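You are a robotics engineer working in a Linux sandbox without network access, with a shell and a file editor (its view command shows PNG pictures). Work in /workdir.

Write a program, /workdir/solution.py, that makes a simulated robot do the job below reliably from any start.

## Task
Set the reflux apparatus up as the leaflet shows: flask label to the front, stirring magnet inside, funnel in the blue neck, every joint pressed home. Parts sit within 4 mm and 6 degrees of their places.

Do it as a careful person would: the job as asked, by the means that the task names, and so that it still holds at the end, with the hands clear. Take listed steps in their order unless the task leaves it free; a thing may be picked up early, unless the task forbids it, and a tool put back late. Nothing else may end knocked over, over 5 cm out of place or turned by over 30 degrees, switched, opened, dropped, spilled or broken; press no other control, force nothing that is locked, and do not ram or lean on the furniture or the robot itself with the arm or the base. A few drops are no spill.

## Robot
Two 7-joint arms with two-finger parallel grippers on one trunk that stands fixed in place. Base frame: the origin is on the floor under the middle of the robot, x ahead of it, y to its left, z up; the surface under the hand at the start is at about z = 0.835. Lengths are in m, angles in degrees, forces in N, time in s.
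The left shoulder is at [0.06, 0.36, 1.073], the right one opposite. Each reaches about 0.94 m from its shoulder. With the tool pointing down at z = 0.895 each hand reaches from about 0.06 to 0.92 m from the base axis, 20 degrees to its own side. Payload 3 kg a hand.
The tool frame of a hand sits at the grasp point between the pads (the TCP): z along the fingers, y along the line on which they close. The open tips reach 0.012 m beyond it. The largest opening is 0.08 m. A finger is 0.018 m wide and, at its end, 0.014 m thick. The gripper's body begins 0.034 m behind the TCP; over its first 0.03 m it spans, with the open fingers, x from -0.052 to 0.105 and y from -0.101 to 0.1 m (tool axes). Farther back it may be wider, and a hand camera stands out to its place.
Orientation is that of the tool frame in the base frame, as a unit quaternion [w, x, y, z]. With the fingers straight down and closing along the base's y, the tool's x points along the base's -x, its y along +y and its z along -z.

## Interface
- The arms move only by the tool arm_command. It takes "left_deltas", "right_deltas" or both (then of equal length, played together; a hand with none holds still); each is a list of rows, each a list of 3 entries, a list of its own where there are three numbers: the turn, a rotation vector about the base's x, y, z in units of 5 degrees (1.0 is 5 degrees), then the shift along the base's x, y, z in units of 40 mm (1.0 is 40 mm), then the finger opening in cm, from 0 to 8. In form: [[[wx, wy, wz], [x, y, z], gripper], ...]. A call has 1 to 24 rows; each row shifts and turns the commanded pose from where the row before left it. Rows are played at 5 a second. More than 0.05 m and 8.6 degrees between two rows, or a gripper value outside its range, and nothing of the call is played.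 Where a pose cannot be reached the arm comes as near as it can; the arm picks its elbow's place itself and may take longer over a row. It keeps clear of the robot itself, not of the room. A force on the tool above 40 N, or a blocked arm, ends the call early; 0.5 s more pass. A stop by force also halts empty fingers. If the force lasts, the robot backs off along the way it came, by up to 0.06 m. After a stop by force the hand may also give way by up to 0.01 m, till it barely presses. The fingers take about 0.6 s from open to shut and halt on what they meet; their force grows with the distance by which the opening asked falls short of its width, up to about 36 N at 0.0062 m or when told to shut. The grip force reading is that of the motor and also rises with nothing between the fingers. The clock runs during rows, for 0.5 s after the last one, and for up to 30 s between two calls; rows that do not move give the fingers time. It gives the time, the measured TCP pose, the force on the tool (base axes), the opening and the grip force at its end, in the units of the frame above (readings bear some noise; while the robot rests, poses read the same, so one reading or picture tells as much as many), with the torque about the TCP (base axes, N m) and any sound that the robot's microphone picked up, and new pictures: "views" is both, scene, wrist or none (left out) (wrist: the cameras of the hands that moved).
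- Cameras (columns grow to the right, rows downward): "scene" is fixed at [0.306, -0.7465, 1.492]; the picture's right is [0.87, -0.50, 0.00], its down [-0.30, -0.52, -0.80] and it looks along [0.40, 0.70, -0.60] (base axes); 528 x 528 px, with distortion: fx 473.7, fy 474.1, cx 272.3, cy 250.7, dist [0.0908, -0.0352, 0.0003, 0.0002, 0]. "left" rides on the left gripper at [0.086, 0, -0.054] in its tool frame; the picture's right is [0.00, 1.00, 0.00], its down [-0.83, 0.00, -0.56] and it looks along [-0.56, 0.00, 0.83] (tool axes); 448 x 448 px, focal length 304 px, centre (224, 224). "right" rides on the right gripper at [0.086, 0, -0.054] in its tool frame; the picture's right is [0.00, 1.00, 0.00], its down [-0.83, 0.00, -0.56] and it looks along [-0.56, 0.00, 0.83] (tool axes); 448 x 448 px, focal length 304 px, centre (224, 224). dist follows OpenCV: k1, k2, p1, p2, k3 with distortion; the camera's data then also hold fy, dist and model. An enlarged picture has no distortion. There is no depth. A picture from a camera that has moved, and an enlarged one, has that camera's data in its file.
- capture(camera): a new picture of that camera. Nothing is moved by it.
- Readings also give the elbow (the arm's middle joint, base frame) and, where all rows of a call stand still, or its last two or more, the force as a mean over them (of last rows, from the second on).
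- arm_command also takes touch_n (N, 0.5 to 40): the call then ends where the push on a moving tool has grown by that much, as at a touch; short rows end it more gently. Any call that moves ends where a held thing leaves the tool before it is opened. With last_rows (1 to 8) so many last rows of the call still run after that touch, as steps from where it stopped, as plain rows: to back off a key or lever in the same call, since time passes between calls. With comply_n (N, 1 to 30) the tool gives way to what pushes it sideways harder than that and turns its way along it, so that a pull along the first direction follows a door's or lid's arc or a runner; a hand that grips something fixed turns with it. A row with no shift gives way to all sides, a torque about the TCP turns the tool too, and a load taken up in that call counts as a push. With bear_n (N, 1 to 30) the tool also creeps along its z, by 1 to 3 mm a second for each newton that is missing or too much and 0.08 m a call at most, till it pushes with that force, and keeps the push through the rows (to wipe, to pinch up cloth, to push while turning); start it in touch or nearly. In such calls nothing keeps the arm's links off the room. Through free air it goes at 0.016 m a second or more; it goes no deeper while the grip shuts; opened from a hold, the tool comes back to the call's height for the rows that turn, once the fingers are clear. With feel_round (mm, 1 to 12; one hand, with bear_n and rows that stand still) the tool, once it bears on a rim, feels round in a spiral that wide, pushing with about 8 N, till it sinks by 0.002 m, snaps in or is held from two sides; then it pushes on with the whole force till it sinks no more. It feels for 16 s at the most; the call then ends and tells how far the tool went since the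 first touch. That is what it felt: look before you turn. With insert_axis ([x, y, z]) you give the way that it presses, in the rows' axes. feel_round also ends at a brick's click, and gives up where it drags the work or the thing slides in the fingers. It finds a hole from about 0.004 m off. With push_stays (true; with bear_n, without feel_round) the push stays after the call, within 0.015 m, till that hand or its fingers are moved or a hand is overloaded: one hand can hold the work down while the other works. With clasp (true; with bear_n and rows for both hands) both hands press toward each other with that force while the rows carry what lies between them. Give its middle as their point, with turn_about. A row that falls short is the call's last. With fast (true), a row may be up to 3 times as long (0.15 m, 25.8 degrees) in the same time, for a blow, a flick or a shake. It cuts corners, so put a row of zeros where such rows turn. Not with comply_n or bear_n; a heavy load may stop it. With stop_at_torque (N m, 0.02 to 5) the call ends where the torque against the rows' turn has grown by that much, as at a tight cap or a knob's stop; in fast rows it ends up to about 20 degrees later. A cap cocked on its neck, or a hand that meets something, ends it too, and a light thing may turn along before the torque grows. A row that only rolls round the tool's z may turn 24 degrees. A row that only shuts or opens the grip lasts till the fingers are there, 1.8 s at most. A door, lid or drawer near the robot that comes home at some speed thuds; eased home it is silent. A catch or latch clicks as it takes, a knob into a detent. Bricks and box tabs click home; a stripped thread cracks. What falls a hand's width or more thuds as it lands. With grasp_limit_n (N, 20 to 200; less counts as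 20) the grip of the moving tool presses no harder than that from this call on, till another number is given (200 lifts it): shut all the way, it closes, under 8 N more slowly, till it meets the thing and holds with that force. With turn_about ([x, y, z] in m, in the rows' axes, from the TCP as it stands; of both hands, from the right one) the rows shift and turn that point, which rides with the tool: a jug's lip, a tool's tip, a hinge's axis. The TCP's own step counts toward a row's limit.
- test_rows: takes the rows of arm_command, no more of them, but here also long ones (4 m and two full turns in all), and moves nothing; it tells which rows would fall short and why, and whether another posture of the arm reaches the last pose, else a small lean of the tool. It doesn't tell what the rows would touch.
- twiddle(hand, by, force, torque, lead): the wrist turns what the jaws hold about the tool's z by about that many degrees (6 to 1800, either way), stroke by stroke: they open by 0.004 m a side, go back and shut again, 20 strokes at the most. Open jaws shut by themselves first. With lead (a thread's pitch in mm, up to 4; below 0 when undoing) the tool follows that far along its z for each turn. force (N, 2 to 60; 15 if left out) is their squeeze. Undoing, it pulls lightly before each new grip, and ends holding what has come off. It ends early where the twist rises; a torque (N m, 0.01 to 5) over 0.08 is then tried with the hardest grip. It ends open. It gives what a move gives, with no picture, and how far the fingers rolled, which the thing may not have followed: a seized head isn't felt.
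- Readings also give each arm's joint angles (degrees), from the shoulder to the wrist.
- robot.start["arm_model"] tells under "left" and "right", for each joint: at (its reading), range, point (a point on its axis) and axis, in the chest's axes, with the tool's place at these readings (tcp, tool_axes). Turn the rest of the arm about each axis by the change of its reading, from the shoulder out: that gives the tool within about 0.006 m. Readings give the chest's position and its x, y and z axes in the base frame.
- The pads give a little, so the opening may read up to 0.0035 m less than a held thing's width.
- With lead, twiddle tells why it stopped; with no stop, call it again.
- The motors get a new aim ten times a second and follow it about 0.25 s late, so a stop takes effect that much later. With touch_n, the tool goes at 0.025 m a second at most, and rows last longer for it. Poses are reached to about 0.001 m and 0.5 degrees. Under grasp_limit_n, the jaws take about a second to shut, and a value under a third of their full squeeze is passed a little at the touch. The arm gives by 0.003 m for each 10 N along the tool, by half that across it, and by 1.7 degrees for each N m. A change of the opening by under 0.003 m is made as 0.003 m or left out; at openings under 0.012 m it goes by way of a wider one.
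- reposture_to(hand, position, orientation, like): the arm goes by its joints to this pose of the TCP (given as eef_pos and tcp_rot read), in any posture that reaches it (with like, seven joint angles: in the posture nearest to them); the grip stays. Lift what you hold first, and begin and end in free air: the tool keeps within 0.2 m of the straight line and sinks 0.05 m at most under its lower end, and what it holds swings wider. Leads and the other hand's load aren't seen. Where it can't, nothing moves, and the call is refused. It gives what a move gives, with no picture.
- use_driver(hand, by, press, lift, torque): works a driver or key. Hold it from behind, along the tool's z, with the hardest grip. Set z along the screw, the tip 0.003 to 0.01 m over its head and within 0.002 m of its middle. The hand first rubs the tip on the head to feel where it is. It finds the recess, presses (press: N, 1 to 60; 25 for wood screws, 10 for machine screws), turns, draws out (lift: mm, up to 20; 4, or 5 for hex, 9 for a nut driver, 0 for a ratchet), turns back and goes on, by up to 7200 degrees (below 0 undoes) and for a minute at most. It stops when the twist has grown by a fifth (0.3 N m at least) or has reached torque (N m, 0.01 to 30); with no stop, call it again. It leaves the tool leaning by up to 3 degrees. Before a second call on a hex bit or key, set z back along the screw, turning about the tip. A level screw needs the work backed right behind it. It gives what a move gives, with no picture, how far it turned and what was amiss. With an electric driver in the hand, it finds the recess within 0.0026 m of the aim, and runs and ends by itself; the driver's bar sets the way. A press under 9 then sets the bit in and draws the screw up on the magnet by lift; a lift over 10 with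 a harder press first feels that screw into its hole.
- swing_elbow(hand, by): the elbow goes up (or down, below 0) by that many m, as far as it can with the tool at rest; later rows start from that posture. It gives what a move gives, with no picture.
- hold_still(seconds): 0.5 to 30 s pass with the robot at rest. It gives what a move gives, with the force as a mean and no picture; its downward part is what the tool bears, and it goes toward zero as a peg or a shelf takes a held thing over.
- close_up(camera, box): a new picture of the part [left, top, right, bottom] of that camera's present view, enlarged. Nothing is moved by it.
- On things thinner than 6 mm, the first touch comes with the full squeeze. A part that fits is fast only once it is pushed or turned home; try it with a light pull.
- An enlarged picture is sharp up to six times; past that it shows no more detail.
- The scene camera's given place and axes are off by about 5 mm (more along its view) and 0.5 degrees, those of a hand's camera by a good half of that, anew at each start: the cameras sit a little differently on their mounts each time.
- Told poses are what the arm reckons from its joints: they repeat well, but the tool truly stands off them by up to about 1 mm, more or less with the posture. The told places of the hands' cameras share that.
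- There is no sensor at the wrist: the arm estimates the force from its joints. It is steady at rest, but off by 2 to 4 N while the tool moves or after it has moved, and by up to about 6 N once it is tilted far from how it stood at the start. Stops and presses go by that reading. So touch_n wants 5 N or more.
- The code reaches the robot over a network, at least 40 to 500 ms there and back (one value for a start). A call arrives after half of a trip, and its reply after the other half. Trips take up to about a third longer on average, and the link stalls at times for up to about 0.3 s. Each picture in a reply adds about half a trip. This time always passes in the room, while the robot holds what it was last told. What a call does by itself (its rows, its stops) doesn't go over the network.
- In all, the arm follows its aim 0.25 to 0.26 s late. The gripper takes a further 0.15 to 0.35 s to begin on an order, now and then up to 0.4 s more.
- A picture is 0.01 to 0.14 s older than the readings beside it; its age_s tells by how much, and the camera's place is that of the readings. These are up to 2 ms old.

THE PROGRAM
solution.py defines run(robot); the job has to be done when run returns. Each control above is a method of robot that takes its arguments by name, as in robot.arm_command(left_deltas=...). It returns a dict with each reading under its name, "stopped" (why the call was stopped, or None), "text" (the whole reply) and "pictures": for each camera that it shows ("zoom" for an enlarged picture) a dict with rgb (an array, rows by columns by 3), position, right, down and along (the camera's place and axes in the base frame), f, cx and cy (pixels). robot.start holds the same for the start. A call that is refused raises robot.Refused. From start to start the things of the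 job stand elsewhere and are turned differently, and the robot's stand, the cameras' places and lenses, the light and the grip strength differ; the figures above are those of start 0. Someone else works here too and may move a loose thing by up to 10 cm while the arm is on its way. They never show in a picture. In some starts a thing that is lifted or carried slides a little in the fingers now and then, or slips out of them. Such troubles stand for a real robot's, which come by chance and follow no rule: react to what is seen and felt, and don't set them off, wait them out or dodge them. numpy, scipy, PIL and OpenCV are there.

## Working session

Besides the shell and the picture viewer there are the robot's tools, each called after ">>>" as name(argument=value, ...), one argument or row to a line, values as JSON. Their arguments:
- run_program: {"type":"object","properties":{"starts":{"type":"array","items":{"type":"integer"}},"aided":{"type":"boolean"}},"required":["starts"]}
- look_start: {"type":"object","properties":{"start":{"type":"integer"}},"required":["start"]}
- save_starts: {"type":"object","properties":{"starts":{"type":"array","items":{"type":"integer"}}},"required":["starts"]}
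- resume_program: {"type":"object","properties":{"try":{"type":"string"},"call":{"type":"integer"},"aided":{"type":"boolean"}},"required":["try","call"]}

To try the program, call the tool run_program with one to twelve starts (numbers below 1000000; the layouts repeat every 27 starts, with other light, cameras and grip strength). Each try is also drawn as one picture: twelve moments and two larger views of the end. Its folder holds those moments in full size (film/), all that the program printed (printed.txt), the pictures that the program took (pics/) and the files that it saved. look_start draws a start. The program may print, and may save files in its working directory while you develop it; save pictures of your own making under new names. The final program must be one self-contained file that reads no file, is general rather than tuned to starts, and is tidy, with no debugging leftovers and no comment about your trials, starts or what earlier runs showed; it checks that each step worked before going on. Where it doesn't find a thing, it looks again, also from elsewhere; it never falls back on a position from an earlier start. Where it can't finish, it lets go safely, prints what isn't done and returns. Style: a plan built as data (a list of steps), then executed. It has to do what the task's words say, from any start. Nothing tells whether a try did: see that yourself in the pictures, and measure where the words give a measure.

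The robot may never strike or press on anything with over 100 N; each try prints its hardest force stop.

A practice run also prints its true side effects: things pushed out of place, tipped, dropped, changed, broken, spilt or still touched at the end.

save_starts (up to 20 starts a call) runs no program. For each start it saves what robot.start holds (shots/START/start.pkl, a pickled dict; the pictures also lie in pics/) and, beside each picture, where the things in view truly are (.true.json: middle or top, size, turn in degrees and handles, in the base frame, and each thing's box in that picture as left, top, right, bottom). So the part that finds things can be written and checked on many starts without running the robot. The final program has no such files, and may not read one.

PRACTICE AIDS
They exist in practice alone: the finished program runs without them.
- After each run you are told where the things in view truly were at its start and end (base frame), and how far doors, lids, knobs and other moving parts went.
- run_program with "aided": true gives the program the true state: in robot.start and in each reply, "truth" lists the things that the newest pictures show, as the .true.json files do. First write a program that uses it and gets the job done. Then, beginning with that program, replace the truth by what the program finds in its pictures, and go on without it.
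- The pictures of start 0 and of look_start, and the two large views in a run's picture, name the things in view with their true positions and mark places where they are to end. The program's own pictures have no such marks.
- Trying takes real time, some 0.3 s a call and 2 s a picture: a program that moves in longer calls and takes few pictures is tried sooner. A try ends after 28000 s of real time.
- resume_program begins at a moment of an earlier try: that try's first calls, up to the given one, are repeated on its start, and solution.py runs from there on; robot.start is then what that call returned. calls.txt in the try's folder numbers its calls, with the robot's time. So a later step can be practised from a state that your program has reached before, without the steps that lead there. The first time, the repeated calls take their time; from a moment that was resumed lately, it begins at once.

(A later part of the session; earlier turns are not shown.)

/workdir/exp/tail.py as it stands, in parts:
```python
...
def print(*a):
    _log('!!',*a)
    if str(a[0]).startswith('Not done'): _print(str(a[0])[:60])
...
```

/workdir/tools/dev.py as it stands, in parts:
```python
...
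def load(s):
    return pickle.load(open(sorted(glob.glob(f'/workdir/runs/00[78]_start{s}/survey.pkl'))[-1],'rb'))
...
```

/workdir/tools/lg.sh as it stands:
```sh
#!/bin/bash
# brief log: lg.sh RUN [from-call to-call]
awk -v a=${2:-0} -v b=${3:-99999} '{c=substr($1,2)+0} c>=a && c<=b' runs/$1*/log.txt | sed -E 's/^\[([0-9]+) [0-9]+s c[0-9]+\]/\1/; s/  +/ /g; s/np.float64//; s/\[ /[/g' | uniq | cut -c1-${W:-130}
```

>>> run_program(
  starts=[78,79,80,81,82,83,84,85,86,87,88,89],
  aided=false,
)

```text
start 78: the program ran to its end; ended at 1870 s after 1094 calls; force stops 0; side effects: none; picture: runs/047_start78/film.png
truly, at the start (base frame, m): heating block middle [0.703, -0.05, 0.864], turned -3.0 degrees; stirring magnet middle [0.611, -0.378, 0.868], turned -8.0 degrees; dial thermometer middle [0.856, 0.086, 0.852], turned -137.0 degrees; three-neck flask middle [0.69, 0.153, 0.884], turned -173.0 degrees; thermometer adaptor middle [0.675, -0.185, 0.845], turned 8.0 degrees; rubber sleeve middle [0.628, -0.326, 0.872], turned -63.0 degrees; stem thermometer middle [0.776, 0.301, 0.925], turned -90.0 degrees; dropping funnel middle [0.733, -0.21, 0.917], turned -90.0 degrees; funnel stopper middle [0.876, -0.135, 0.845], turned -9.0 degrees; coil condenser middle [0.807, -0.282, 0.848], turned 165.0 degrees; drying tube middle [0.728, -0.153, 0.847], turned -7.0 degrees; vented bung middle [0.578, -0.119, 0.845], turned 127.0 degrees; bench balance middle [0.83, 0.605, 0.918], turned -90.0 degrees
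truly, at the end (base frame, m): heating block middle [0.635, 0.008, 0.864], turned -88.0 degrees; stirring magnet middle [0.636, 0.008, 0.851], turned 87.0 degrees; dial thermometer middle [0.581, -0.047, 0.886], turned 91.0 degrees; three-neck flask middle [0.637, 0.008, 0.911], turned -89.0 degrees; thermometer adaptor middle [0.638, -0.03, 0.968], turned -109.0 degrees; rubber sleeve middle [0.638, -0.03, 0.992], turned -52.0 degrees; stem thermometer middle [0.638, -0.03, 0.96], turned -154.0 degrees; dropping funnel middle [0.633, 0.046, 1.014], turned -89.0 degrees; funnel stopper middle [0.636, 0.046, 1.08], turned -80.0 degrees; coil condenser middle [0.646, 0.008, 1.035], turned -90.0 degrees; drying tube middle [0.637, 0.008, 1.143], turned -143.0 degrees; vented bung middle [0.637, 0.008, 1.189], turned -66.0 degrees; bench balance tare key middle [0.703, 0.521, 0.939], slid to -0.0 (shut 0.0, open 0.002)
truly, parts that move: bench balance tare key slides from 0 (shut) to 2 (open) mm: -0 at the start, -0 to -0 on the way, -0 at the end; weighing drawer slides from 0 (shut) to 350 (open) mm: 0 at the start, 0 to 0 on the way, 0 at the end; spares drawer slides from 0 (shut) to 350 (open) mm: 0 at the start, 0 to 0 on the way, 0 at the end

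start 79: the program ran to its end; ended at 2144 s after 1274 calls; force stops 0; side effects: none; picture: runs/047_start79/film.png
truly, at the start (base frame, m): heating block middle [0.789, -0.165, 0.864], turned 3.0 degrees; stirring magnet middle [0.619, -0.554, 0.868], turned 11.0 degrees; dial thermometer middle [0.683, 0.231, 0.852], turned -114.0 degrees; three-neck flask middle [0.656, -0.001, 0.884], turned 88.0 degrees; thermometer adaptor middle [0.813, -0.555, 0.845], turned 75.0 degrees; rubber sleeve middle [0.631, -0.484, 0.872], turned -96.0 degrees; stem thermometer middle [0.776, 0.151, 0.925], turned -90.0 degrees; dropping funnel middle [0.733, -0.36, 0.917], turned -90.0 degrees; funnel stopper middle [0.811, -0.339, 0.845], turned -55.0 degrees; coil condenser middle [0.586, -0.16, 0.848], turned 62.0 degrees; drying tube middle [0.828, -0.402, 0.847], turned 26.0 degrees; vented bung middle [0.603, -0.26, 0.845], turned 72.0 degrees; bench balance tare key middle [0.703, 0.371, 0.939], slid to -0.0 (shut 0.0, open 0.002); bench balance middle [0.83, 0.455, 0.918], turned -90.0 degrees
truly, at the end (base frame, m): heating block middle [0.718, -0.089, 0.864], turned -91.0 degrees; stirring magnet middle [0.713, -0.067, 0.853], turned -108.0 degrees; dial thermometer middle [0.66, -0.141, 0.886], turned 128.0 degrees; three-neck flask middle [0.719, -0.089, 0.911], turned -90.0 degrees; thermometer adaptor middle [0.72, -0.127, 0.968], turned -100.0 degrees; rubber sleeve middle [0.72, -0.127, 0.992], turned -155.0 degrees; stem thermometer middle [0.72, -0.127, 0.96], turned 164.0 degrees; dropping funnel middle [0.717, -0.051, 1.014], turned -88.0 degrees; funnel stopper middle [0.719, -0.051, 1.08], turned -89.0 degrees; coil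 condenser middle [0.728, -0.089, 1.035], turned -90.0 degrees; drying tube middle [0.719, -0.089, 1.143], turned -71.0 degrees; vented bung middle [0.719, -0.089, 1.189], turned -108.0 degrees; bench balance tare key middle [0.703, 0.371, 0.939], slid to -0.0 (shut 0.0, open 0.002)
truly, parts that move: bench balance tare key slides from 0 (shut) to 2 (open) mm: -0 at the start, -0 to -0 on the way, -0 at the end; spares drawer slides from 0 (shut) to 350 (open) mm: 0 at the start, 0 to 0 on the way, 0 at the end; weighing drawer slides from 0 (shut) to 350 (open) mm: 0 at the start, 0 to 0 on the way, 0 at the end

start 80: the program ran to its end; ended at 1766 s after 1043 calls; force stops 0; side effects: none; picture: runs/047_start80/film.png
truly, at the start (base frame, m): heating block middle [0.711, -0.071, 0.864], turned 92.0 degrees; stirring magnet middle [0.625, -0.44, 0.868], turned -90.0 degrees; dial thermometer middle [0.602, 0.125, 0.852], turned -147.0 degrees; three-neck flask middle [0.742, 0.123, 0.884], turned -176.0 degrees; thermometer adaptor middle [0.814, -0.395, 0.845], turned -59.0 degrees; rubber sleeve middle [0.621, -0.389, 0.872], turned -89.0 degrees; stem thermometer middle [0.776, 0.251, 0.925], turned -90.0 degrees; dropping funnel middle [0.715, -0.172, 0.849], turned 112.0 degrees; funnel stopper middle [0.683, -0.466, 0.845], turned -138.0 degrees; coil condenser middle [0.668, -0.364, 0.918], turned -169.0 degrees; drying tube middle [0.794, -0.177, 0.847], turned 68.0 degrees; vented bung middle [0.66, -0.274, 0.845], turned 92.0 degrees
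truly, at the end (base frame, m): heating block middle [0.673, -0.022, 0.864], turned -91.0 degrees; stirring magnet middle [0.675, -0.024, 0.851], turned 86.0 degrees; dial thermometer middle [0.616, -0.075, 0.886], turned 99.0 degrees; three-neck flask middle [0.675, -0.022, 0.911], turned -90.0 degrees; thermometer adaptor middle [0.674, -0.06, 0.968], turned -111.0 degrees; rubber sleeve middle [0.674, -0.06, 0.992], turned -44.0 degrees; stem thermometer middle [0.674, -0.06, 0.96], turned -174.0 degrees; dropping funnel middle [0.673, 0.016, 1.014], turned -90.0 degrees; coil condenser middle [0.684, -0.022, 1.035], turned -90.0 degrees; vented bung middle [0.675, -0.022, 1.189], turned 128.0 degrees
truly, parts that move: bench balance tare key slides from 0 (shut) to 2 (open) mm: -0 at the start, -0 to -0 on the way, -0 at the end; weighing drawer slides from 0 (shut) to 350 (open) mm: 0 at the start, 0 to 0 on the way, 0 at the end; spares drawer slides from 0 (shut) to 350 (open) mm: 0 at the start, 0 to 0 on the way, 0 at the end

start 81: the program ran to its end; ended at 2140 s after 1407 calls; force stops 0; side effects: none; picture: runs/047_start81/film.png
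truly, at the start (base frame, m): heating block middle [0.813, -0.082, 0.864], turned -76.0 degrees; stirring magnet middle [0.625, -0.39, 0.868], turned -90.0 degrees; dial thermometer middle [0.787, 0.189, 0.852], turned 51.0 degrees; three-neck flask middle [0.619, 0.145, 0.884], turned 91.0 degrees; thermometer adaptor middle [0.652, 0.049, 0.845], turned 61.0 degrees; rubber sleeve middle [0.628, -0.342, 0.872], turned -89.0 degrees; stem thermometer middle [0.776, 0.301, 0.925], turned -90.0 degrees; dropping funnel middle [0.733, -0.21, 0.917], turned -90.0 degrees; funnel stopper middle [0.685, -0.137, 0.845], turned 171.0 degrees; coil condenser middle [0.588, -0.153, 0.848], turned -55.0 degrees; drying tube middle [0.797, -0.362, 0.847], turned -81.0 degrees; vented bung middle [0.622, 0.016, 0.845], turned 96.0 degrees; bench balance tare key middle [0.703, 0.521, 0.939], slid to -0.0 (shut 0.0, open 0.002)
truly, at the end (base frame, m): heating block middle [0.736, 0.001, 0.864], turned -97.0 degrees; stirring magnet middle [0.749, -0.01, 0.851], turned 36.0 degrees; dial thermometer middle [0.673, -0.044, 0.886], turned 94.0 degrees; three-neck flask middle [0.738, 0.001, 0.911], turned -89.0 degrees; thermometer adaptor middle [0.739, -0.037, 0.968], turned 72.0 degrees; rubber sleeve middle [0.739, -0.037, 0.992], turned -70.0 degrees; stem thermometer middle [0.739, -0.037, 0.96], turned -158.0 degrees; dropping funnel middle [0.735, 0.039, 1.014], turned -90.0 degrees; funnel stopper middle [0.737, 0.039, 1.08], turned -118.0 degrees; coil condenser middle [0.747, 0.001, 1.035], turned -90.0 degrees; drying tube middle [0.738, 0.001, 1.143], turned -71.0 degrees; vented bung middle [0.738, 0.001, 1.189], turned 91.0 degrees; bench balance tare key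 middle [0.703, 0.521, 0.939], slid to -0.0 (shut 0.0, open 0.002)
truly, parts that move: bench balance tare key slides from 0 (shut) to 2 (open) mm: -0 at the start, -0 to -0 on the way, -0 at the end; weighing drawer slides from 0 (shut) to 350 (open) mm: 0 at the start, 0 to 0 on the way, 0 at the end; spares drawer slides from 0 (shut) to 350 (open) mm: 0 at the start, 0 to 0 on the way, 0 at the end

start 82: the program ran to its end; ended at 674 s after 326 calls; force stops 0; side effects: none; picture: runs/047_start82/film.png
truly, at the start (base frame, m): heating block middle [0.792, -0.078, 0.864], turned -13.0 degrees; stirring magnet middle [0.626, -0.415, 0.868], turned -90.0 degrees; dial thermometer middle [0.905, 0.073, 0.852], turned 133.0 degrees; three-neck flask middle [0.736, 0.113, 0.884], turned -105.0 degrees; thermometer adaptor middle [0.674, -0.134, 0.845], turned 19.0 degrees; rubber sleeve middle [0.622, -0.356, 0.872], turned -97.0 degrees; stem thermometer middle [0.776, 0.251, 0.925], turned -90.0 degrees; dropping funnel middle [0.725, -0.192, 0.904], turned -80.0 degrees; funnel stopper middle [0.783, -0.193, 0.847], turned 74.0 degrees; coil condenser middle [0.826, -0.413, 0.848], turned 142.0 degrees; drying tube middle [0.851, -0.189, 0.847], turned -66.0 degrees; vented bung middle [0.852, -0.27, 0.845], turned -5.0 degrees; bench balance tare key middle [0.703, 0.471, 0.939], slid to -0.0 (shut 0.0, open 0.002); folded green t-shirt middle [0.238, -0.809, 0.769], turned -179.0 degrees; folded green t-shirt middle [0.241, -0.816, 0.749], turned 179.0 degrees; bench balance middle [0.83, 0.555, 0.918], turned -90.0 degrees
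truly, at the end (base frame, m): heating block middle [0.683, 0.014, 0.864], turned -90.0 degrees; stirring magnet middle [0.626, -0.415, 0.868], turned -90.0 degrees; dial thermometer middle [0.905, 0.073, 0.852], turned 133.0 degrees; three-neck flask middle [0.684, 0.014, 0.911], turned -90.0 degrees; rubber sleeve middle [0.622, -0.356, 0.872], turned -97.0 degrees; stem thermometer middle [0.776, 0.251, 0.925], turned -90.0 degrees; dropping funnel middle [0.725, -0.192, 0.904], turned -80.0 degrees; funnel stopper middle [0.783, -0.193, 0.847], turned 74.0 degrees; coil condenser middle [0.826, -0.413, 0.848], turned 142.0 degrees; drying tube middle [0.851, -0.189, 0.847], turned -66.0 degrees; vented bung middle [0.852, -0.27, 0.845], turned -5.0 degrees; bench balance tare key middle [0.703, 0.471, 0.939], slid to -0.0 (shut 0.0, open 0.002)
truly, parts that move: bench balance tare key slides from 0 (shut) to 2 (open) mm: -0 at the start, -0 to -0 on the way, -0 at the end; weighing drawer slides from 0 (shut) to 350 (open) mm: 0 at the start, 0 to 0 on the way, 0 at the end; spares drawer slides from 0 (shut) to 350 (open) mm: 0 at the start, 0 to 0 on the way, 0 at the end
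Not done, because the fingers cannot get at the dial: dial t

start 83: the program ran to its end; ended at 1825 s after 1101 calls; force stops 0; side effects: none; picture: runs/047_start83/film.png
truly, at the start (base frame, m): heating block middle [0.766, -0.129, 0.864], turned 83.0 degrees; stirring magnet middle [0.624, -0.415, 0.868], turned -116.0 degrees; dial thermometer middle [0.839, 0.244, 0.852], turned 55.0 degrees; three-neck flask middle [0.693, 0.05, 0.884], turned -173.0 degrees; thermometer adaptor middle [0.79, -0.381, 0.845], turned 147.0 degrees; rubber sleeve middle [0.632, -0.461, 0.872], turned -11.0 degrees; stem thermometer middle [0.776, 0.151, 0.925], turned -90.0 degrees; dropping funnel middle [0.733, -0.36, 0.917], turned -90.0 degrees; funnel stopper middle [0.602, -0.265, 0.845], turned -72.0 degrees; coil condenser middle [0.683, -0.49, 0.918], turned -11.0 degrees; drying tube middle [0.585, -0.371, 0.847], turned -87.0 degrees; vented bung middle [0.807, -0.44, 0.845], turned 63.0 degrees; bench balance tare key middle [0.703, 0.371, 0.939], slid to -0.0 (shut 0.0, open 0.002); bench balance middle [0.83, 0.455, 0.918], turned -90.0 degrees
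truly, at the end (base frame, m): heating block middle [0.653, -0.106, 0.864], turned -89.0 degrees; stirring magnet middle [0.653, -0.106, 0.851], turned 49.0 degrees; dial thermometer middle [0.597, -0.16, 0.886], turned 104.0 degrees; three-neck flask middle [0.655, -0.106, 0.911], turned -88.0 degrees; thermometer adaptor middle [0.656, -0.144, 0.968], turned -119.0 degrees; rubber sleeve middle [0.656, -0.144, 0.992], turned 151.0 degrees; stem thermometer middle [0.656, -0.144, 0.96], turned -127.0 degrees; dropping funnel middle [0.651, -0.068, 1.014], turned -89.0 degrees; coil condenser middle [0.664, -0.106, 1.035], turned -89.0 degrees; vented bung middle [0.655, -0.106, 1.189], turned -71.0 degrees
truly, parts that move: bench balance tare key slides from 0 (shut) to 2 (open) mm: -0 at the start, -0 to -0 on the way, -0 at the end; weighing drawer slides from 0 (shut) to 350 (open) mm: 0 at the start, 0 to 0 on the way, 0 at the end; spares drawer slides from 0 (shut) to 350 (open) mm: 0 at the start, 0 to 0 on the way, 0 at the end

start 84: the program ran to its end; ended at 1935 s after 1279 calls; force stops 0; side effects: none; picture: runs/047_start84/film.png
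truly, at the start (base frame, m): heating block middle [0.795, -0.07, 0.864], turned -90.0 degrees; stirring magnet middle [0.679, -0.307, 0.868], turned 132.0 degrees; dial thermometer middle [0.827, 0.21, 0.852], turned 105.0 degrees; three-neck flask middle [0.751, 0.104, 0.884], turned 179.0 degrees; thermometer adaptor middle [0.87, -0.416, 0.845], turned -93.0 degrees; rubber sleeve middle [0.659, -0.413, 0.872], turned 150.0 degrees; stem thermometer middle [0.826, 0.251, 0.925], turned -90.0 degrees; dropping funnel middle [0.788, -0.17, 0.849], turned 68.0 degrees; funnel stopper middle [0.717, -0.328, 0.845], turned -175.0 degrees; coil condenser middle [0.685, -0.098, 0.848], turned 164.0 degrees; drying tube middle [0.852, -0.253, 0.847], turned -111.0 degrees; vented bung middle [0.726, -0.251, 0.845], turned -142.0 degrees; bench balance tare key middle [0.753, 0.471, 0.939], slid to -0.0 (shut 0.0, open 0.002)
truly, at the end (base frame, m): heating block middle [0.69, -0.044, 0.864], turned -91.0 degrees; stirring magnet middle [0.678, -0.046, 0.851], turned 63.0 degrees; dial thermometer middle [0.632, -0.095, 0.886], turned 71.0 degrees; three-neck flask middle [0.692, -0.044, 0.911], turned -91.0 degrees; thermometer adaptor middle [0.691, -0.082, 0.968], turned -96.0 degrees; rubber sleeve middle [0.691, -0.082, 0.992], turned 134.0 degrees; stem thermometer middle [0.691, -0.082, 0.96], turned -171.0 degrees; dropping funnel middle [0.69, -0.006, 1.014], turned -90.0 degrees; funnel stopper middle [0.693, -0.006, 1.08], turned -46.0 degrees; coil condenser middle [0.701, -0.043, 1.035], turned -89.0 degrees; drying tube middle [0.692, -0.044, 1.143], turned -98.0 degrees; vented bung middle [0.692, -0.044, 1.189], turned -71.0 degrees; bench balance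 tare key middle [0.753, 0.471, 0.939], slid to -0.0 (shut 0.0, open 0.002)
truly, parts that move: bench balance tare key slides from 0 (shut) to 2 (open) mm: -0 at the start, -0 to -0 on the way, -0 at the end; spares drawer slides from 0 (shut) to 350 (open) mm: 0 at the start, 0 to 0 on the way, 0 at the end

start 85: the program ran to its end; ended at 2069 s after 1293 calls; force stops 0; side effects: none; picture: runs/047_start85/film.png
truly, at the start (base frame, m): heating block middle [0.944, 0.099, 0.864], turned -88.0 degrees; stirring magnet middle [0.616, -0.377, 0.868], turned -9.0 degrees; dial thermometer middle [0.818, 0.274, 0.852], turned -64.0 degrees; three-neck flask middle [0.689, 0.032, 0.884], turned -128.0 degrees; thermometer adaptor middle [0.785, -0.313, 0.845], turned 66.0 degrees; rubber sleeve middle [0.629, -0.482, 0.872], turned -9.0 degrees; stem thermometer middle [0.776, 0.201, 0.925], turned -90.0 degrees; dropping funnel middle [0.733, -0.31, 0.917], turned -90.0 degrees; funnel stopper middle [0.643, -0.188, 0.845], turned -42.0 degrees; coil condenser middle [0.777, -0.158, 0.848], turned -21.0 degrees; drying tube middle [0.665, -0.35, 0.847], turned -87.0 degrees; vented bung middle [0.631, -0.096, 0.845], turned 25.0 degrees; bench balance tare key middle [0.703, 0.421, 0.939], slid to -0.0 (shut 0.0, open 0.002); bench balance middle [0.83, 0.505, 0.918], turned -90.0 degrees
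truly, at the end (base frame, m): heating block middle [0.767, -0.029, 0.864], turned -88.0 degrees; stirring magnet middle [0.776, -0.04, 0.851], turned 44.0 degrees; dial thermometer middle [0.713, -0.084, 0.886], turned 124.0 degrees; three-neck flask middle [0.769, -0.029, 0.911], turned -88.0 degrees; thermometer adaptor middle [0.77, -0.066, 0.968], turned -119.0 degrees; rubber sleeve middle [0.77, -0.066, 0.992], turned 110.0 degrees; stem thermometer middle [0.77, -0.066, 0.96], turned -109.0 degrees; dropping funnel middle [0.765, 0.009, 1.014], turned -88.0 degrees; funnel stopper middle [0.768, 0.009, 1.08], turned -178.0 degrees; coil condenser middle [0.778, -0.028, 1.035], turned -89.0 degrees; drying tube middle [0.769, -0.029, 1.143], turned -121.0 degrees; vented bung middle [0.769, -0.029, 1.189], turned 151.0 degrees; bench balance tare key middle [0.703, 0.421, 0.939], slid to -0.0 (shut 0.0, open 0.002)
truly, parts that move: bench balance tare key slides from 0 (shut) to 2 (open) mm: -0 at the start, -0 to -0 on the way, -0 at the end; weighing drawer slides from 0 (shut) to 350 (open) mm: 0 at the start, 0 to 0 on the way, 0 at the end; spares drawer slides from 0 (shut) to 350 (open) mm: 0 at the start, 0 to 0 on the way, 0 at the end

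start 86: the program ran to its end; ended at 1491 s after 993 calls; force stops 0; side effects: none; picture: runs/047_start86/film.png
truly, at the start (base frame, m): heating block middle [0.743, -0.03, 0.864], turned -90.0 degrees; stirring magnet middle [0.614, -0.293, 0.868], turned -69.0 degrees; dial thermometer middle [0.712, 0.074, 0.852], turned 60.0 degrees; three-neck flask middle [0.685, 0.214, 0.884], turned -26.0 degrees; thermometer adaptor middle [0.622, 0.061, 0.845], turned -14.0 degrees; rubber sleeve middle [0.625, -0.348, 0.872], turned -114.0 degrees; stem thermometer middle [0.776, 0.301, 0.925], turned -90.0 degrees; dropping funnel middle [0.58, -0.249, 0.862], turned 49.0 degrees; funnel stopper middle [0.606, -0.07, 0.846], turned -7.0 degrees; coil condenser middle [0.782, -0.152, 0.918], turned -8.0 degrees; drying tube middle [0.605, -0.023, 0.847], turned -33.0 degrees; vented bung middle [0.816, 0.089, 0.845], turned 126.0 degrees
truly, at the end (base frame, m): heating block middle [0.749, 0.023, 0.864], turned -91.0 degrees; stirring magnet middle [0.747, 0.023, 0.851], turned 94.0 degrees; dial thermometer middle [0.693, -0.027, 0.886], turned 106.0 degrees; three-neck flask middle [0.751, 0.023, 0.911], turned -90.0 degrees; thermometer adaptor middle [0.75, -0.015, 0.968], turned -121.0 degrees; rubber sleeve middle [0.75, -0.015, 0.992], turned 67.0 degrees; stem thermometer middle [0.75, -0.015, 0.96], turned 178.0 degrees; dropping funnel middle [0.748, 0.061, 1.014], turned -88.0 degrees; funnel stopper middle [0.751, 0.061, 1.08], turned 24.0 degrees; coil condenser middle [0.76, 0.023, 1.035], turned -90.0 degrees; drying tube middle [0.751, 0.023, 1.143], turned -179.0 degrees; vented bung middle [0.751, 0.023, 1.189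], turned 170.0 degrees
truly, parts that move: bench balance tare key slides from 0 (shut) to 2 (open) mm: -0 at the start, -0 to -0 on the way, -0 at the end; weighing drawer slides from 0 (shut) to 350 (open) mm: 0 at the start, 0 to 0 on the way, 0 at the end; spares drawer slides from 0 (shut) to 350 (open) mm: 0 at the start, 0 to 0 on the way, 0 at the end

start 87: the program ran to its end; ended at 1873 s after 1076 calls; force stops 0; side effects: none; picture: runs/047_start87/film.png
truly, at the start (base frame, m): heating block middle [0.609, -0.167, 0.864], turned 175.0 degrees; stirring magnet middle [0.625, -0.54, 0.868], turned -90.0 degrees; dial thermometer middle [0.847, -0.034, 0.852], turned 139.0 degrees; three-neck flask middle [0.658, 0.024, 0.884], turned -152.0 degrees; thermometer adaptor middle [0.79, -0.383, 0.845], turned 24.0 degrees; rubber sleeve middle [0.623, -0.502, 0.872], turned -90.0 degrees; stem thermometer middle [0.776, 0.151, 0.925], turned -90.0 degrees; dropping funnel middle [0.711, -0.285, 0.904], turned 82.0 degrees; funnel stopper middle [0.722, -0.206, 0.845], turned 138.0 degrees; coil condenser middle [0.858, -0.305, 0.848], turned 25.0 degrees; drying tube middle [0.767, -0.287, 0.847], turned -28.0 degrees; vented bung middle [0.83, -0.439, 0.845], turned 92.0 degrees; bench balance tare key middle [0.703, 0.371, 0.939], slid to -0.0 (shut 0.0, open 0.002)
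truly, at the end (base frame, m): heating block middle [0.634, -0.085, 0.864], turned -91.0 degrees; stirring magnet middle [0.65, -0.091, 0.851], turned 13.0 degrees; dial thermometer middle [0.577, -0.137, 0.886], turned 47.0 degrees; three-neck flask middle [0.636, -0.085, 0.911], turned -90.0 degrees; thermometer adaptor middle [0.636, -0.123, 0.968], turned -121.0 degrees; rubber sleeve middle [0.636, -0.123, 0.992], turned 87.0 degrees; stem thermometer middle [0.636, -0.123, 0.96], turned -151.0 degrees; dropping funnel middle [0.634, -0.047, 1.014], turned -90.0 degrees; funnel stopper middle [0.636, -0.047, 1.08], turned -69.0 degrees; coil condenser middle [0.645, -0.086, 1.035], turned -92.0 degrees; drying tube middle [0.636, -0.085, 1.143], turned -66.0 degrees; vented bung middle [0.636, -0.085, 1.189], turned -62.0 degrees
truly, parts that move: bench balance tare key slides from 0 (shut) to 2 (open) mm: -0 at the start, -0 to -0 on the way, -0 at the end; weighing drawer slides from 0 (shut) to 350 (open) mm: 0 at the start, 0 to 0 on the way, 0 at the end; spares drawer slides from 0 (shut) to 350 (open) mm: 0 at the start, 0 to 0 on the way, 0 at the end

start 88: the program ran to its end; ended at 1811 s after 1145 calls; force stops 0; side effects: none; picture: runs/047_start88/film.png
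truly, at the start (base frame, m): heating block middle [0.743, -0.03, 0.864], turned -90.0 degrees; stirring magnet middle [0.625, -0.39, 0.868], turned -90.0 degrees; dial thermometer middle [0.898, 0.124, 0.852], turned -63.0 degrees; three-neck flask middle [0.697, 0.14, 0.884], turned -25.0 degrees; thermometer adaptor middle [0.625, -0.118, 0.845], turned -86.0 degrees; rubber sleeve middle [0.621, -0.333, 0.872], turned -98.0 degrees; stem thermometer middle [0.776, 0.301, 0.925], turned -90.0 degrees; dropping funnel middle [0.739, -0.136, 0.85], turned -107.0 degrees; funnel stopper middle [0.782, -0.225, 0.845], turned -88.0 degrees; coil condenser middle [0.857, -0.19, 0.848], turned -179.0 degrees; drying tube middle [0.684, -0.4, 0.847], turned 97.0 degrees; vented bung middle [0.604, -0.077, 0.845], turned 46.0 degrees; bench balance tare key middle [0.703, 0.521, 0.939], slid to -0.0 (shut 0.0, open 0.002); bench balance middle [0.83, 0.605, 0.918], turned -90.0 degrees; leaflet middle [1.009, -0.23, 0.968], turned -90.0 degrees
truly, at the end (base frame, m): heating block middle [0.736, -0.016, 0.864], turned -91.0 degrees; stirring magnet middle [0.737, -0.014, 0.851], turned -93.0 degrees; dial thermometer middle [0.679, -0.069, 0.886], turned 80.0 degrees; three-neck flask middle [0.737, -0.016, 0.911], turned -90.0 degrees; thermometer adaptor middle [0.737, -0.054, 0.968], turned -90.0 degrees; rubber sleeve middle [0.737, -0.054, 0.992], turned 21.0 degrees; stem thermometer middle [0.737, -0.054, 0.96], turned -166.0 degrees; dropping funnel middle [0.735, 0.022, 1.014], turned -90.0 degrees; funnel stopper middle [0.737, 0.022, 1.08], turned 0.0 degrees; coil condenser middle [0.746, -0.016, 1.035], turned -91.0 degrees; drying tube middle [0.737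, -0.016, 1.143], turned -130.0 degrees; vented bung middle [0.737, -0.016, 1.189], turned 109.0 degrees; bench balance tare key middle [0.703, 0.521, 0.939], slid to -0.0 (shut 0.0, open 0.002)
truly, parts that move: bench balance tare key slides from 0 (shut) to 2 (open) mm: -0 at the start, -0 to -0 on the way, -0 at the end; spares drawer slides from 0 (shut) to 350 (open) mm: 0 at the start, 0 to 0 on the way, 0 at the end

start 89: the program ran to its end; ended at 2234 s after 1246 calls; force stops 0; side effects: none; picture: runs/047_start89/film.png
truly, at the start (base frame, m): heating block middle [0.683, -0.011, 0.864], turned -152.0 degrees; stirring magnet middle [0.675, -0.39, 0.868], turned -90.0 degrees; dial thermometer middle [0.655, 0.252, 0.852], turned -23.0 degrees; three-neck flask middle [0.792, 0.178, 0.902], turned -118.0 degrees; thermometer adaptor middle [0.835, -0.341, 0.845], turned 64.0 degrees; rubber sleeve middle [0.678, -0.302, 0.872], turned -106.0 degrees; stem thermometer middle [0.826, 0.301, 0.925], turned -90.0 degrees; dropping funnel middle [0.789, -0.137, 0.849], turned -61.0 degrees; funnel stopper middle [0.856, -0.061, 0.845], turned 79.0 degrees; coil condenser middle [0.613, -0.326, 0.848], turned -176.0 degrees; drying tube middle [0.72, -0.14, 0.847], turned -18.0 degrees; vented bung middle [0.683, -0.137, 0.845], turned -78.0 degrees; bench balance tare key middle [0.753, 0.521, 0.939], slid to -0.0 (shut 0.0, open 0.002)
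truly, at the end (base frame, m): heating block middle [0.689, 0.026, 0.864], turned -92.0 degrees; stirring magnet middle [0.696, 0.04, 0.851], turned -144.0 degrees; dial thermometer middle [0.63, -0.025, 0.886], turned 150.0 degrees; three-neck flask middle [0.691, 0.026, 0.911], turned -91.0 degrees; thermometer adaptor middle [0.69, -0.012, 0.968], turned -61.0 degrees; rubber sleeve middle [0.69, -0.012, 0.992], turned -117.0 degrees; stem thermometer middle [0.69, -0.012, 0.96], turned -143.0 degrees; dropping funnel middle [0.689, 0.064, 1.014], turned -91.0 degrees; funnel stopper middle [0.692, 0.064, 1.08], turned -68.0 degrees; coil condenser middle [0.7, 0.026, 1.035], turned -92.0 degrees; drying tube middle [0.691, 0.026, 1.143], turned -116.0 degrees; vented bung middle [0.691, 0.026, 1.189], turned -79.0 degrees
truly, parts that move: bench balance tare key slides from 0 (shut) to 2 (open) mm: -0 at the start, -0 to -0 on the way, -0 at the end; weighing drawer slides from 0 (shut) to 350 (open) mm: 0 at the start, 0 to 0 on the way, 0 at the end; spares drawer slides from 0 (shut) to 350 (open) mm: 0 at the start, 0 to 0 on the way, 0 at the end
```

```bash
cd /workdir; for s in 78 79 80 81 82 83 84 85 86 87 88 89; do echo "== $s $(grep END runs/047_start$s/log.txt | cut -c1-60)"; grep -E '!!|40 N|reversed|pop' runs/047_start$s/log.txt | cut -c1-120 | uniq -f3 | head -8; done
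```

```text
== 78 [1094 1870s c477] END real 3593s open 0 rss 295
[739 1275s c393]   HEARD snap, pop
[1029 1762s c466]   HEARD pop
== 79 [1274 2144s c573] END real 4079s open 0 rss 299
[305 556s c313] !! Trouble the flask is not to be found
[436 777s c353] !! Replan the plan no longer fits
[822 1433s c470]   HEARD snap, pop
[914 1575s c495] !! Replan the plan no longer fits
[1033 1763s c527]   HEARD snap, pop
[1216 2044s c564]   HEARD pop
== 80 [1043 1766s c497] END real 3586s open 0 rss 291
[724 1222s c371]   HEARD pop
== 81 [1407 2140s c539] END real 3973s open 0 rss 296
[226 399s c225] !! Trouble the left arm was stopped on its way (stopped (left hand): the held thing left the tool; the c
[226 399s c225] !! Trouble the flask has slipped out of the fingers
[695 1092s c377]   HEARD snap, pop
[1077 1657s c475] !! Replan the plan no longer fits
[1256 1920s c518]   HEARD snap, pop
[1336 2034s c529]   HEARD pop
== 82 [326 674s c379] END real 2251s open 0 rss 301
[221 434s c265] !! Hemmed the fingers cannot get at the dial
[319 658s c379] !! Not done, because the fingers cannot get at the dial: dial thermometer into the block's well; stirrin
== 83 [1101 1825s c507] END real 3644s open 0 rss 291
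[930 1543s c467]   HEARD pop
[1037 1724s c497]   HEARD snap, pop
== 84 [1279 1935s c530] END real 3822s open 0 rss 289
[209 375s c233] !! Replan the plan no longer fits
[646 1004s c349]   HEARD pop
[990 1550s c474]   HEARD snap, pop
[1198 1818s c519]   HEARD pop
== 85 [1293 2069s c529] END real 3885s open 0 rss 302
[683 1163s c406]   HEARD pop
[1031 1674s c481] !! Replan the plan no longer fits
[1157 1871s c512]   HEARD snap, pop
== 86 [992 1491s c469] END real 3457s open 0 rss 294
[174 302s c223] !! Replan the plan no longer fits
[509 832s c356] !! NoWay reposture_to was refused (it found no way there; nothing moved)
== 87 [1076 1872s c501] END real 3751s open 0 rss 298
[488 898s c337]   sleeve reversed 2
[488 898s c337] !! Replan the plan no longer fits
[996 1743s c491]   HEARD pop, snap
== 88 [1145 1811s c458] END real 3601s open 0 rss 303
[605 999s c314]   HEARD snap, pop
[651 1066s c324] !! Replan the plan no longer fits
[988 1574s c435]   HEARD snap, pop
[1071 1698s c448]   HEARD pop
== 89 [1246 2233s c553] END real 3910s open 0 rss 291
[111 231s c165] !! Trouble the block is not where it was
[542 975s c307]   HEARD snap, pop
[678 1237s c366] !! Replan the plan no longer fits
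[1110 2011s c532]   HEARD pop
[1193 2144s c544]   HEARD snap, pop
```

```bash
cd /workdir && W=130 tools/lg.sh 047_start81 | grep -E "STEP|block|host flask|drag|goal|!!|rolled" | awk '/refit block/{k=$1; if(k in seen)next; seen[k]=1} /host block/{k=$1; if(k in seen)next; seen[k]=1} {print}' | head -60; python3 - <<'EOF'
import pickle,glob,numpy as np
for f in sorted(glob.glob('/workdir/runs/047_start81/ck_*.pkl'),key=lambda f:int(f.split('_')[-1][:-4])):
    c=pickle.load(open(f,'rb'));p=c['poses']
    h=lambda n:'%.1f'%(np.degrees(np.arctan2(p[n][1,0],p[n][0,0]))%360-180) if n in p else '-'
    print(c['calls'],h('block'),h('flask'),end=' | ')
EOF
```

```text
0 STEP find the parts
39 search block 14 q0.76 m0.76 [814.8 -82.5 862.9] [-0. -0. 1.] -166 
91 STEP set the heating block up
91 goal [735.3 9.8 834.9] ['adaptor', 'bung']
182 drag right 2.44 133.9mm 14.1d
196 refit block q0.71 0.7mm 0.1d 
198 refit block q0.73 0.8mm 0.1d 
205 refit block q0.73 4.0mm 0.3d 
205 STEP flask into the block, label to the front
226 !! Trouble the left arm was stopped on its way (stopped (left hand): the held thing left the tool; the commanded pose is now t
226 !! Trouble the flask has slipped out of the fingers
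391 STEP dial thermometer into the block's well
426 host block q0.83 [0.84 0.72 0.93 0.92] [1.1 -0.1 -0.6] 0.5d
439 STEP stirring magnet into the flask
482 host flask q0.81 [0.81 0.69 0.84 0.79] [-0.1 -0.5 1. ] 8.1d
493 host flask q0.81 [0.83 0.79 0.82 0.7 ] [-0. -0.1 -0.1] 0.1d
511 STEP adaptor into the red neck
554 host flask q0.66 [0.73 0.8 0.54 0.61] [0.3 0.2 -0.3] 0.1d
566 host flask q0.68 [0.57 0.63 0.73 0.8 ] [0.1 0.1 -0.1] 0.1d
588 STEP sleeve onto the adaptor
638 STEP stem thermometer through the sleeve
759 STEP flask set straight for the tall parts
792 host flask q0.71 [0.78 0.71 0.62] [-0.3 0.1 0.5] 0.1d
823 host flask q0.77 [0.76 0.78 0.77] [-0.1 0.4 -0.2] 1.3d
823 STEP funnel into the blue neck
866 host flask q0.72 [0.69 0.75 0.71 0.74] [0.6 -0.1 -0.4] 0.3d
882 host flask q0.71 [0.68 0.75 0.71 0.72] [-0.1 -0.2 -0.1] 0.1d
903 STEP stopper into the funnel
961 STEP condenser into the middle neck
1077 !! Replan the plan no longer fits
1121 host flask q0.79 [0.76 0.8 0.81 0.83] [-0.5 -0.6 -1. ] 0.1d
1139 STEP drying tube onto the condenser
1282 STEP bung into the drying tube
1364 STEP label still to the front
1399 host flask q0.69 [0.68 0.72 0.68] [-0.6 0.6 0.2] 0.2d
1399 STEP every joint pressed home
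0 - - | 91 14.1 0.9 | 205 -1.0 0.9 | 391 -1.0 -0.5 | 439 -1.5 -1.0 | 511 6.7 7.2 | 588 6.8 7.3 | 638 6.8 7.3 | 759 6.8 7.3 | 823 0.8 1.3 | 903 0.7 1.2 | 961 0.7 1.2 | 1139 0.6 1.1 | 1282 0.6 1.1 | 1364 0.6 1.1 | 1399 0.9 1.4 | 1407 0.9 1.4 | 
```

```bash
cd /workdir && W=140 tools/lg.sh 047_start82 | grep -vE " gw |refit|host" | head -60
```

```text
0 STEP find the parts
39 search block 14 q0.76 m0.76 [792. -76.6 863.8] [-0. -0. 1.] -103 
39 search flask 14 q0.76 m0.48 [735.5 113. 884.5] [-0.26 -0.97 -0.04] -15 
39 search drying tube 14 q0.66 m0.60 [851.3 -188.9 846.8] [-0.91 -0.41 -0. ] -156 
39 search thermometer 14 q0.82 m0.71 [775.3 251.1 925.7] [0.02 0.02 1. ] -1 
39 search bung 14 q0.81 m0.71 [852.4 -270.2 845.9] [-0.97 0.09 0.22] -5 
39 search stopper 14 q0.70 m0.58 [783.5 -193.2 847.9] [-0.94 0.35 0.01] -106 
39 search sleeve 14 q0.75 m0.65 [622.7 -356.2 871.1] [0. 0.01 1. ] 25 
39 search condenser 14 q0.87 m0.77 [826.5 -413.5 848.5] [-0.61 -0.79 -0. ] -38 
39 search funnel 14 q0.73 m0.54 [725.3 -192.4 905.2] [-0.01 0. 1. ] -171 
39 search adaptor 14 q0.95 m0.82 [674.4 -134. 845.4] [-0.95 -0.32 -0. ] -161 
39 search dial 14 q0.73 m0.67 [904.8 73.4 852.7] [0.73 0.69 -0.04] 42 
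39 search magnet 14 q0.67 m0.54 [626.7 -415. 867.5] [-0.02 -1. -0.01] -130 
55 search thermometer 3 q0.73 m0.65 [775.7 251.8 925.8] [0.01 0.01 1. ] 4 
55 STEP set the heating block up
55 goal [675.6 19.8 835.5] ['flask', 'adaptor']
55 take flask left tilt63 cost0.31 key(False, 12, (105.0)) open50
72 held flask q0.75 tip [0.9 0.4 -0.6] 0.3d w29.9 
72 put_down flask [660.6 339.8 835.5]
95 search flask 3 q0.74 m0.35 [661.6 339.4 902.8] [-0. -0. 1.] 90 
95 take adaptor right tilt15 cost0.32 key(False, 73, 0) open41
114 held adaptor q0.73 tip [-0.3 -0.1 -0.9] 0.4d w18.6 
114 put_down adaptor [610.6 213.3 845.8]
145 search adaptor 3 q0.89 m0.70 [610.2 192.2 845.8] [-0. -1. 0.01] 90 
145 drag left 3.66 153.0mm 77.3d
162 STEP flask into the block, label to the front
162 take flask left tilt0 cost0.12 key(False, 0, (315.0)) open50
177 held flask q0.73 tip [-0. -0.1 1. ] 0.4d w28.1 
202 held flask q0.67 tip [1.6 -1. -0.9] 1.2d w28.1 
203 lined left tilt1 cost0.02 keyNone open50
206 sunk tip-seat [-0.1 -0. 38. ] 0.2d w28.1
208 STOP arm_command stopped in row 3 (TOUCH {'left': [-1.6, -1.3, -2.7]}
208 inserted tip-seat [0.6 0.5 2. ] 0.2d
217 HEARD snap
218 pressed [1] locked 1 set() tip-seat [0.9 -0.3 0.7] 0.7d
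221 STEP dial thermometer into the block's well
221 !! Hemmed the fingers cannot get at the dial
242 search dial 3 q0.72 m0.64 [905. 74. 853.] [0.72 0.69 -0.04] 44 
242 !! Hemmed the fingers cannot get at the dial
253 search dial 3 q0.75 m0.66 [905. 74.1 852.9] [0.73 0.69 -0.03] 44 
253 !! Hemmed the fingers cannot get at the dial
266 search dial 3 q0.72 m0.63 [905.2 74.3 852.9] [0.73 0.69 -0.04] -23 
266 !! Hemmed the fingers cannot get at the dial
277 search dial 3 q0.73 m0.62 [905. 74.2 852.8] [0.73 0.69 -0.04] -23 
277 !! Hemmed the fingers cannot get at the dial
291 search dial 3 q0.73 m0.61 [905.3 73.9 853.6] [0.73 0.68 -0.04] 42 
291 !! Hemmed the fingers cannot get at the dial
306 search dial 3 q0.69 m0.59 [905.2 73.8 853.2] [0.73 0.68 -0.04] 42 
306 !! Hemmed the fingers cannot get at the dial
319 search dial 3 q0.73 m0.64 [905.2 74.2 852.9] [0.73 0.69 -0.04] 45 
319 !! Hemmed the fingers cannot get at the dial
319 !! Not done, because the fingers cannot get at the dial: dial thermometer into the block's well; stirring magnet into the flask; adaptor
326 END real 2251s open 0 rss 301
```

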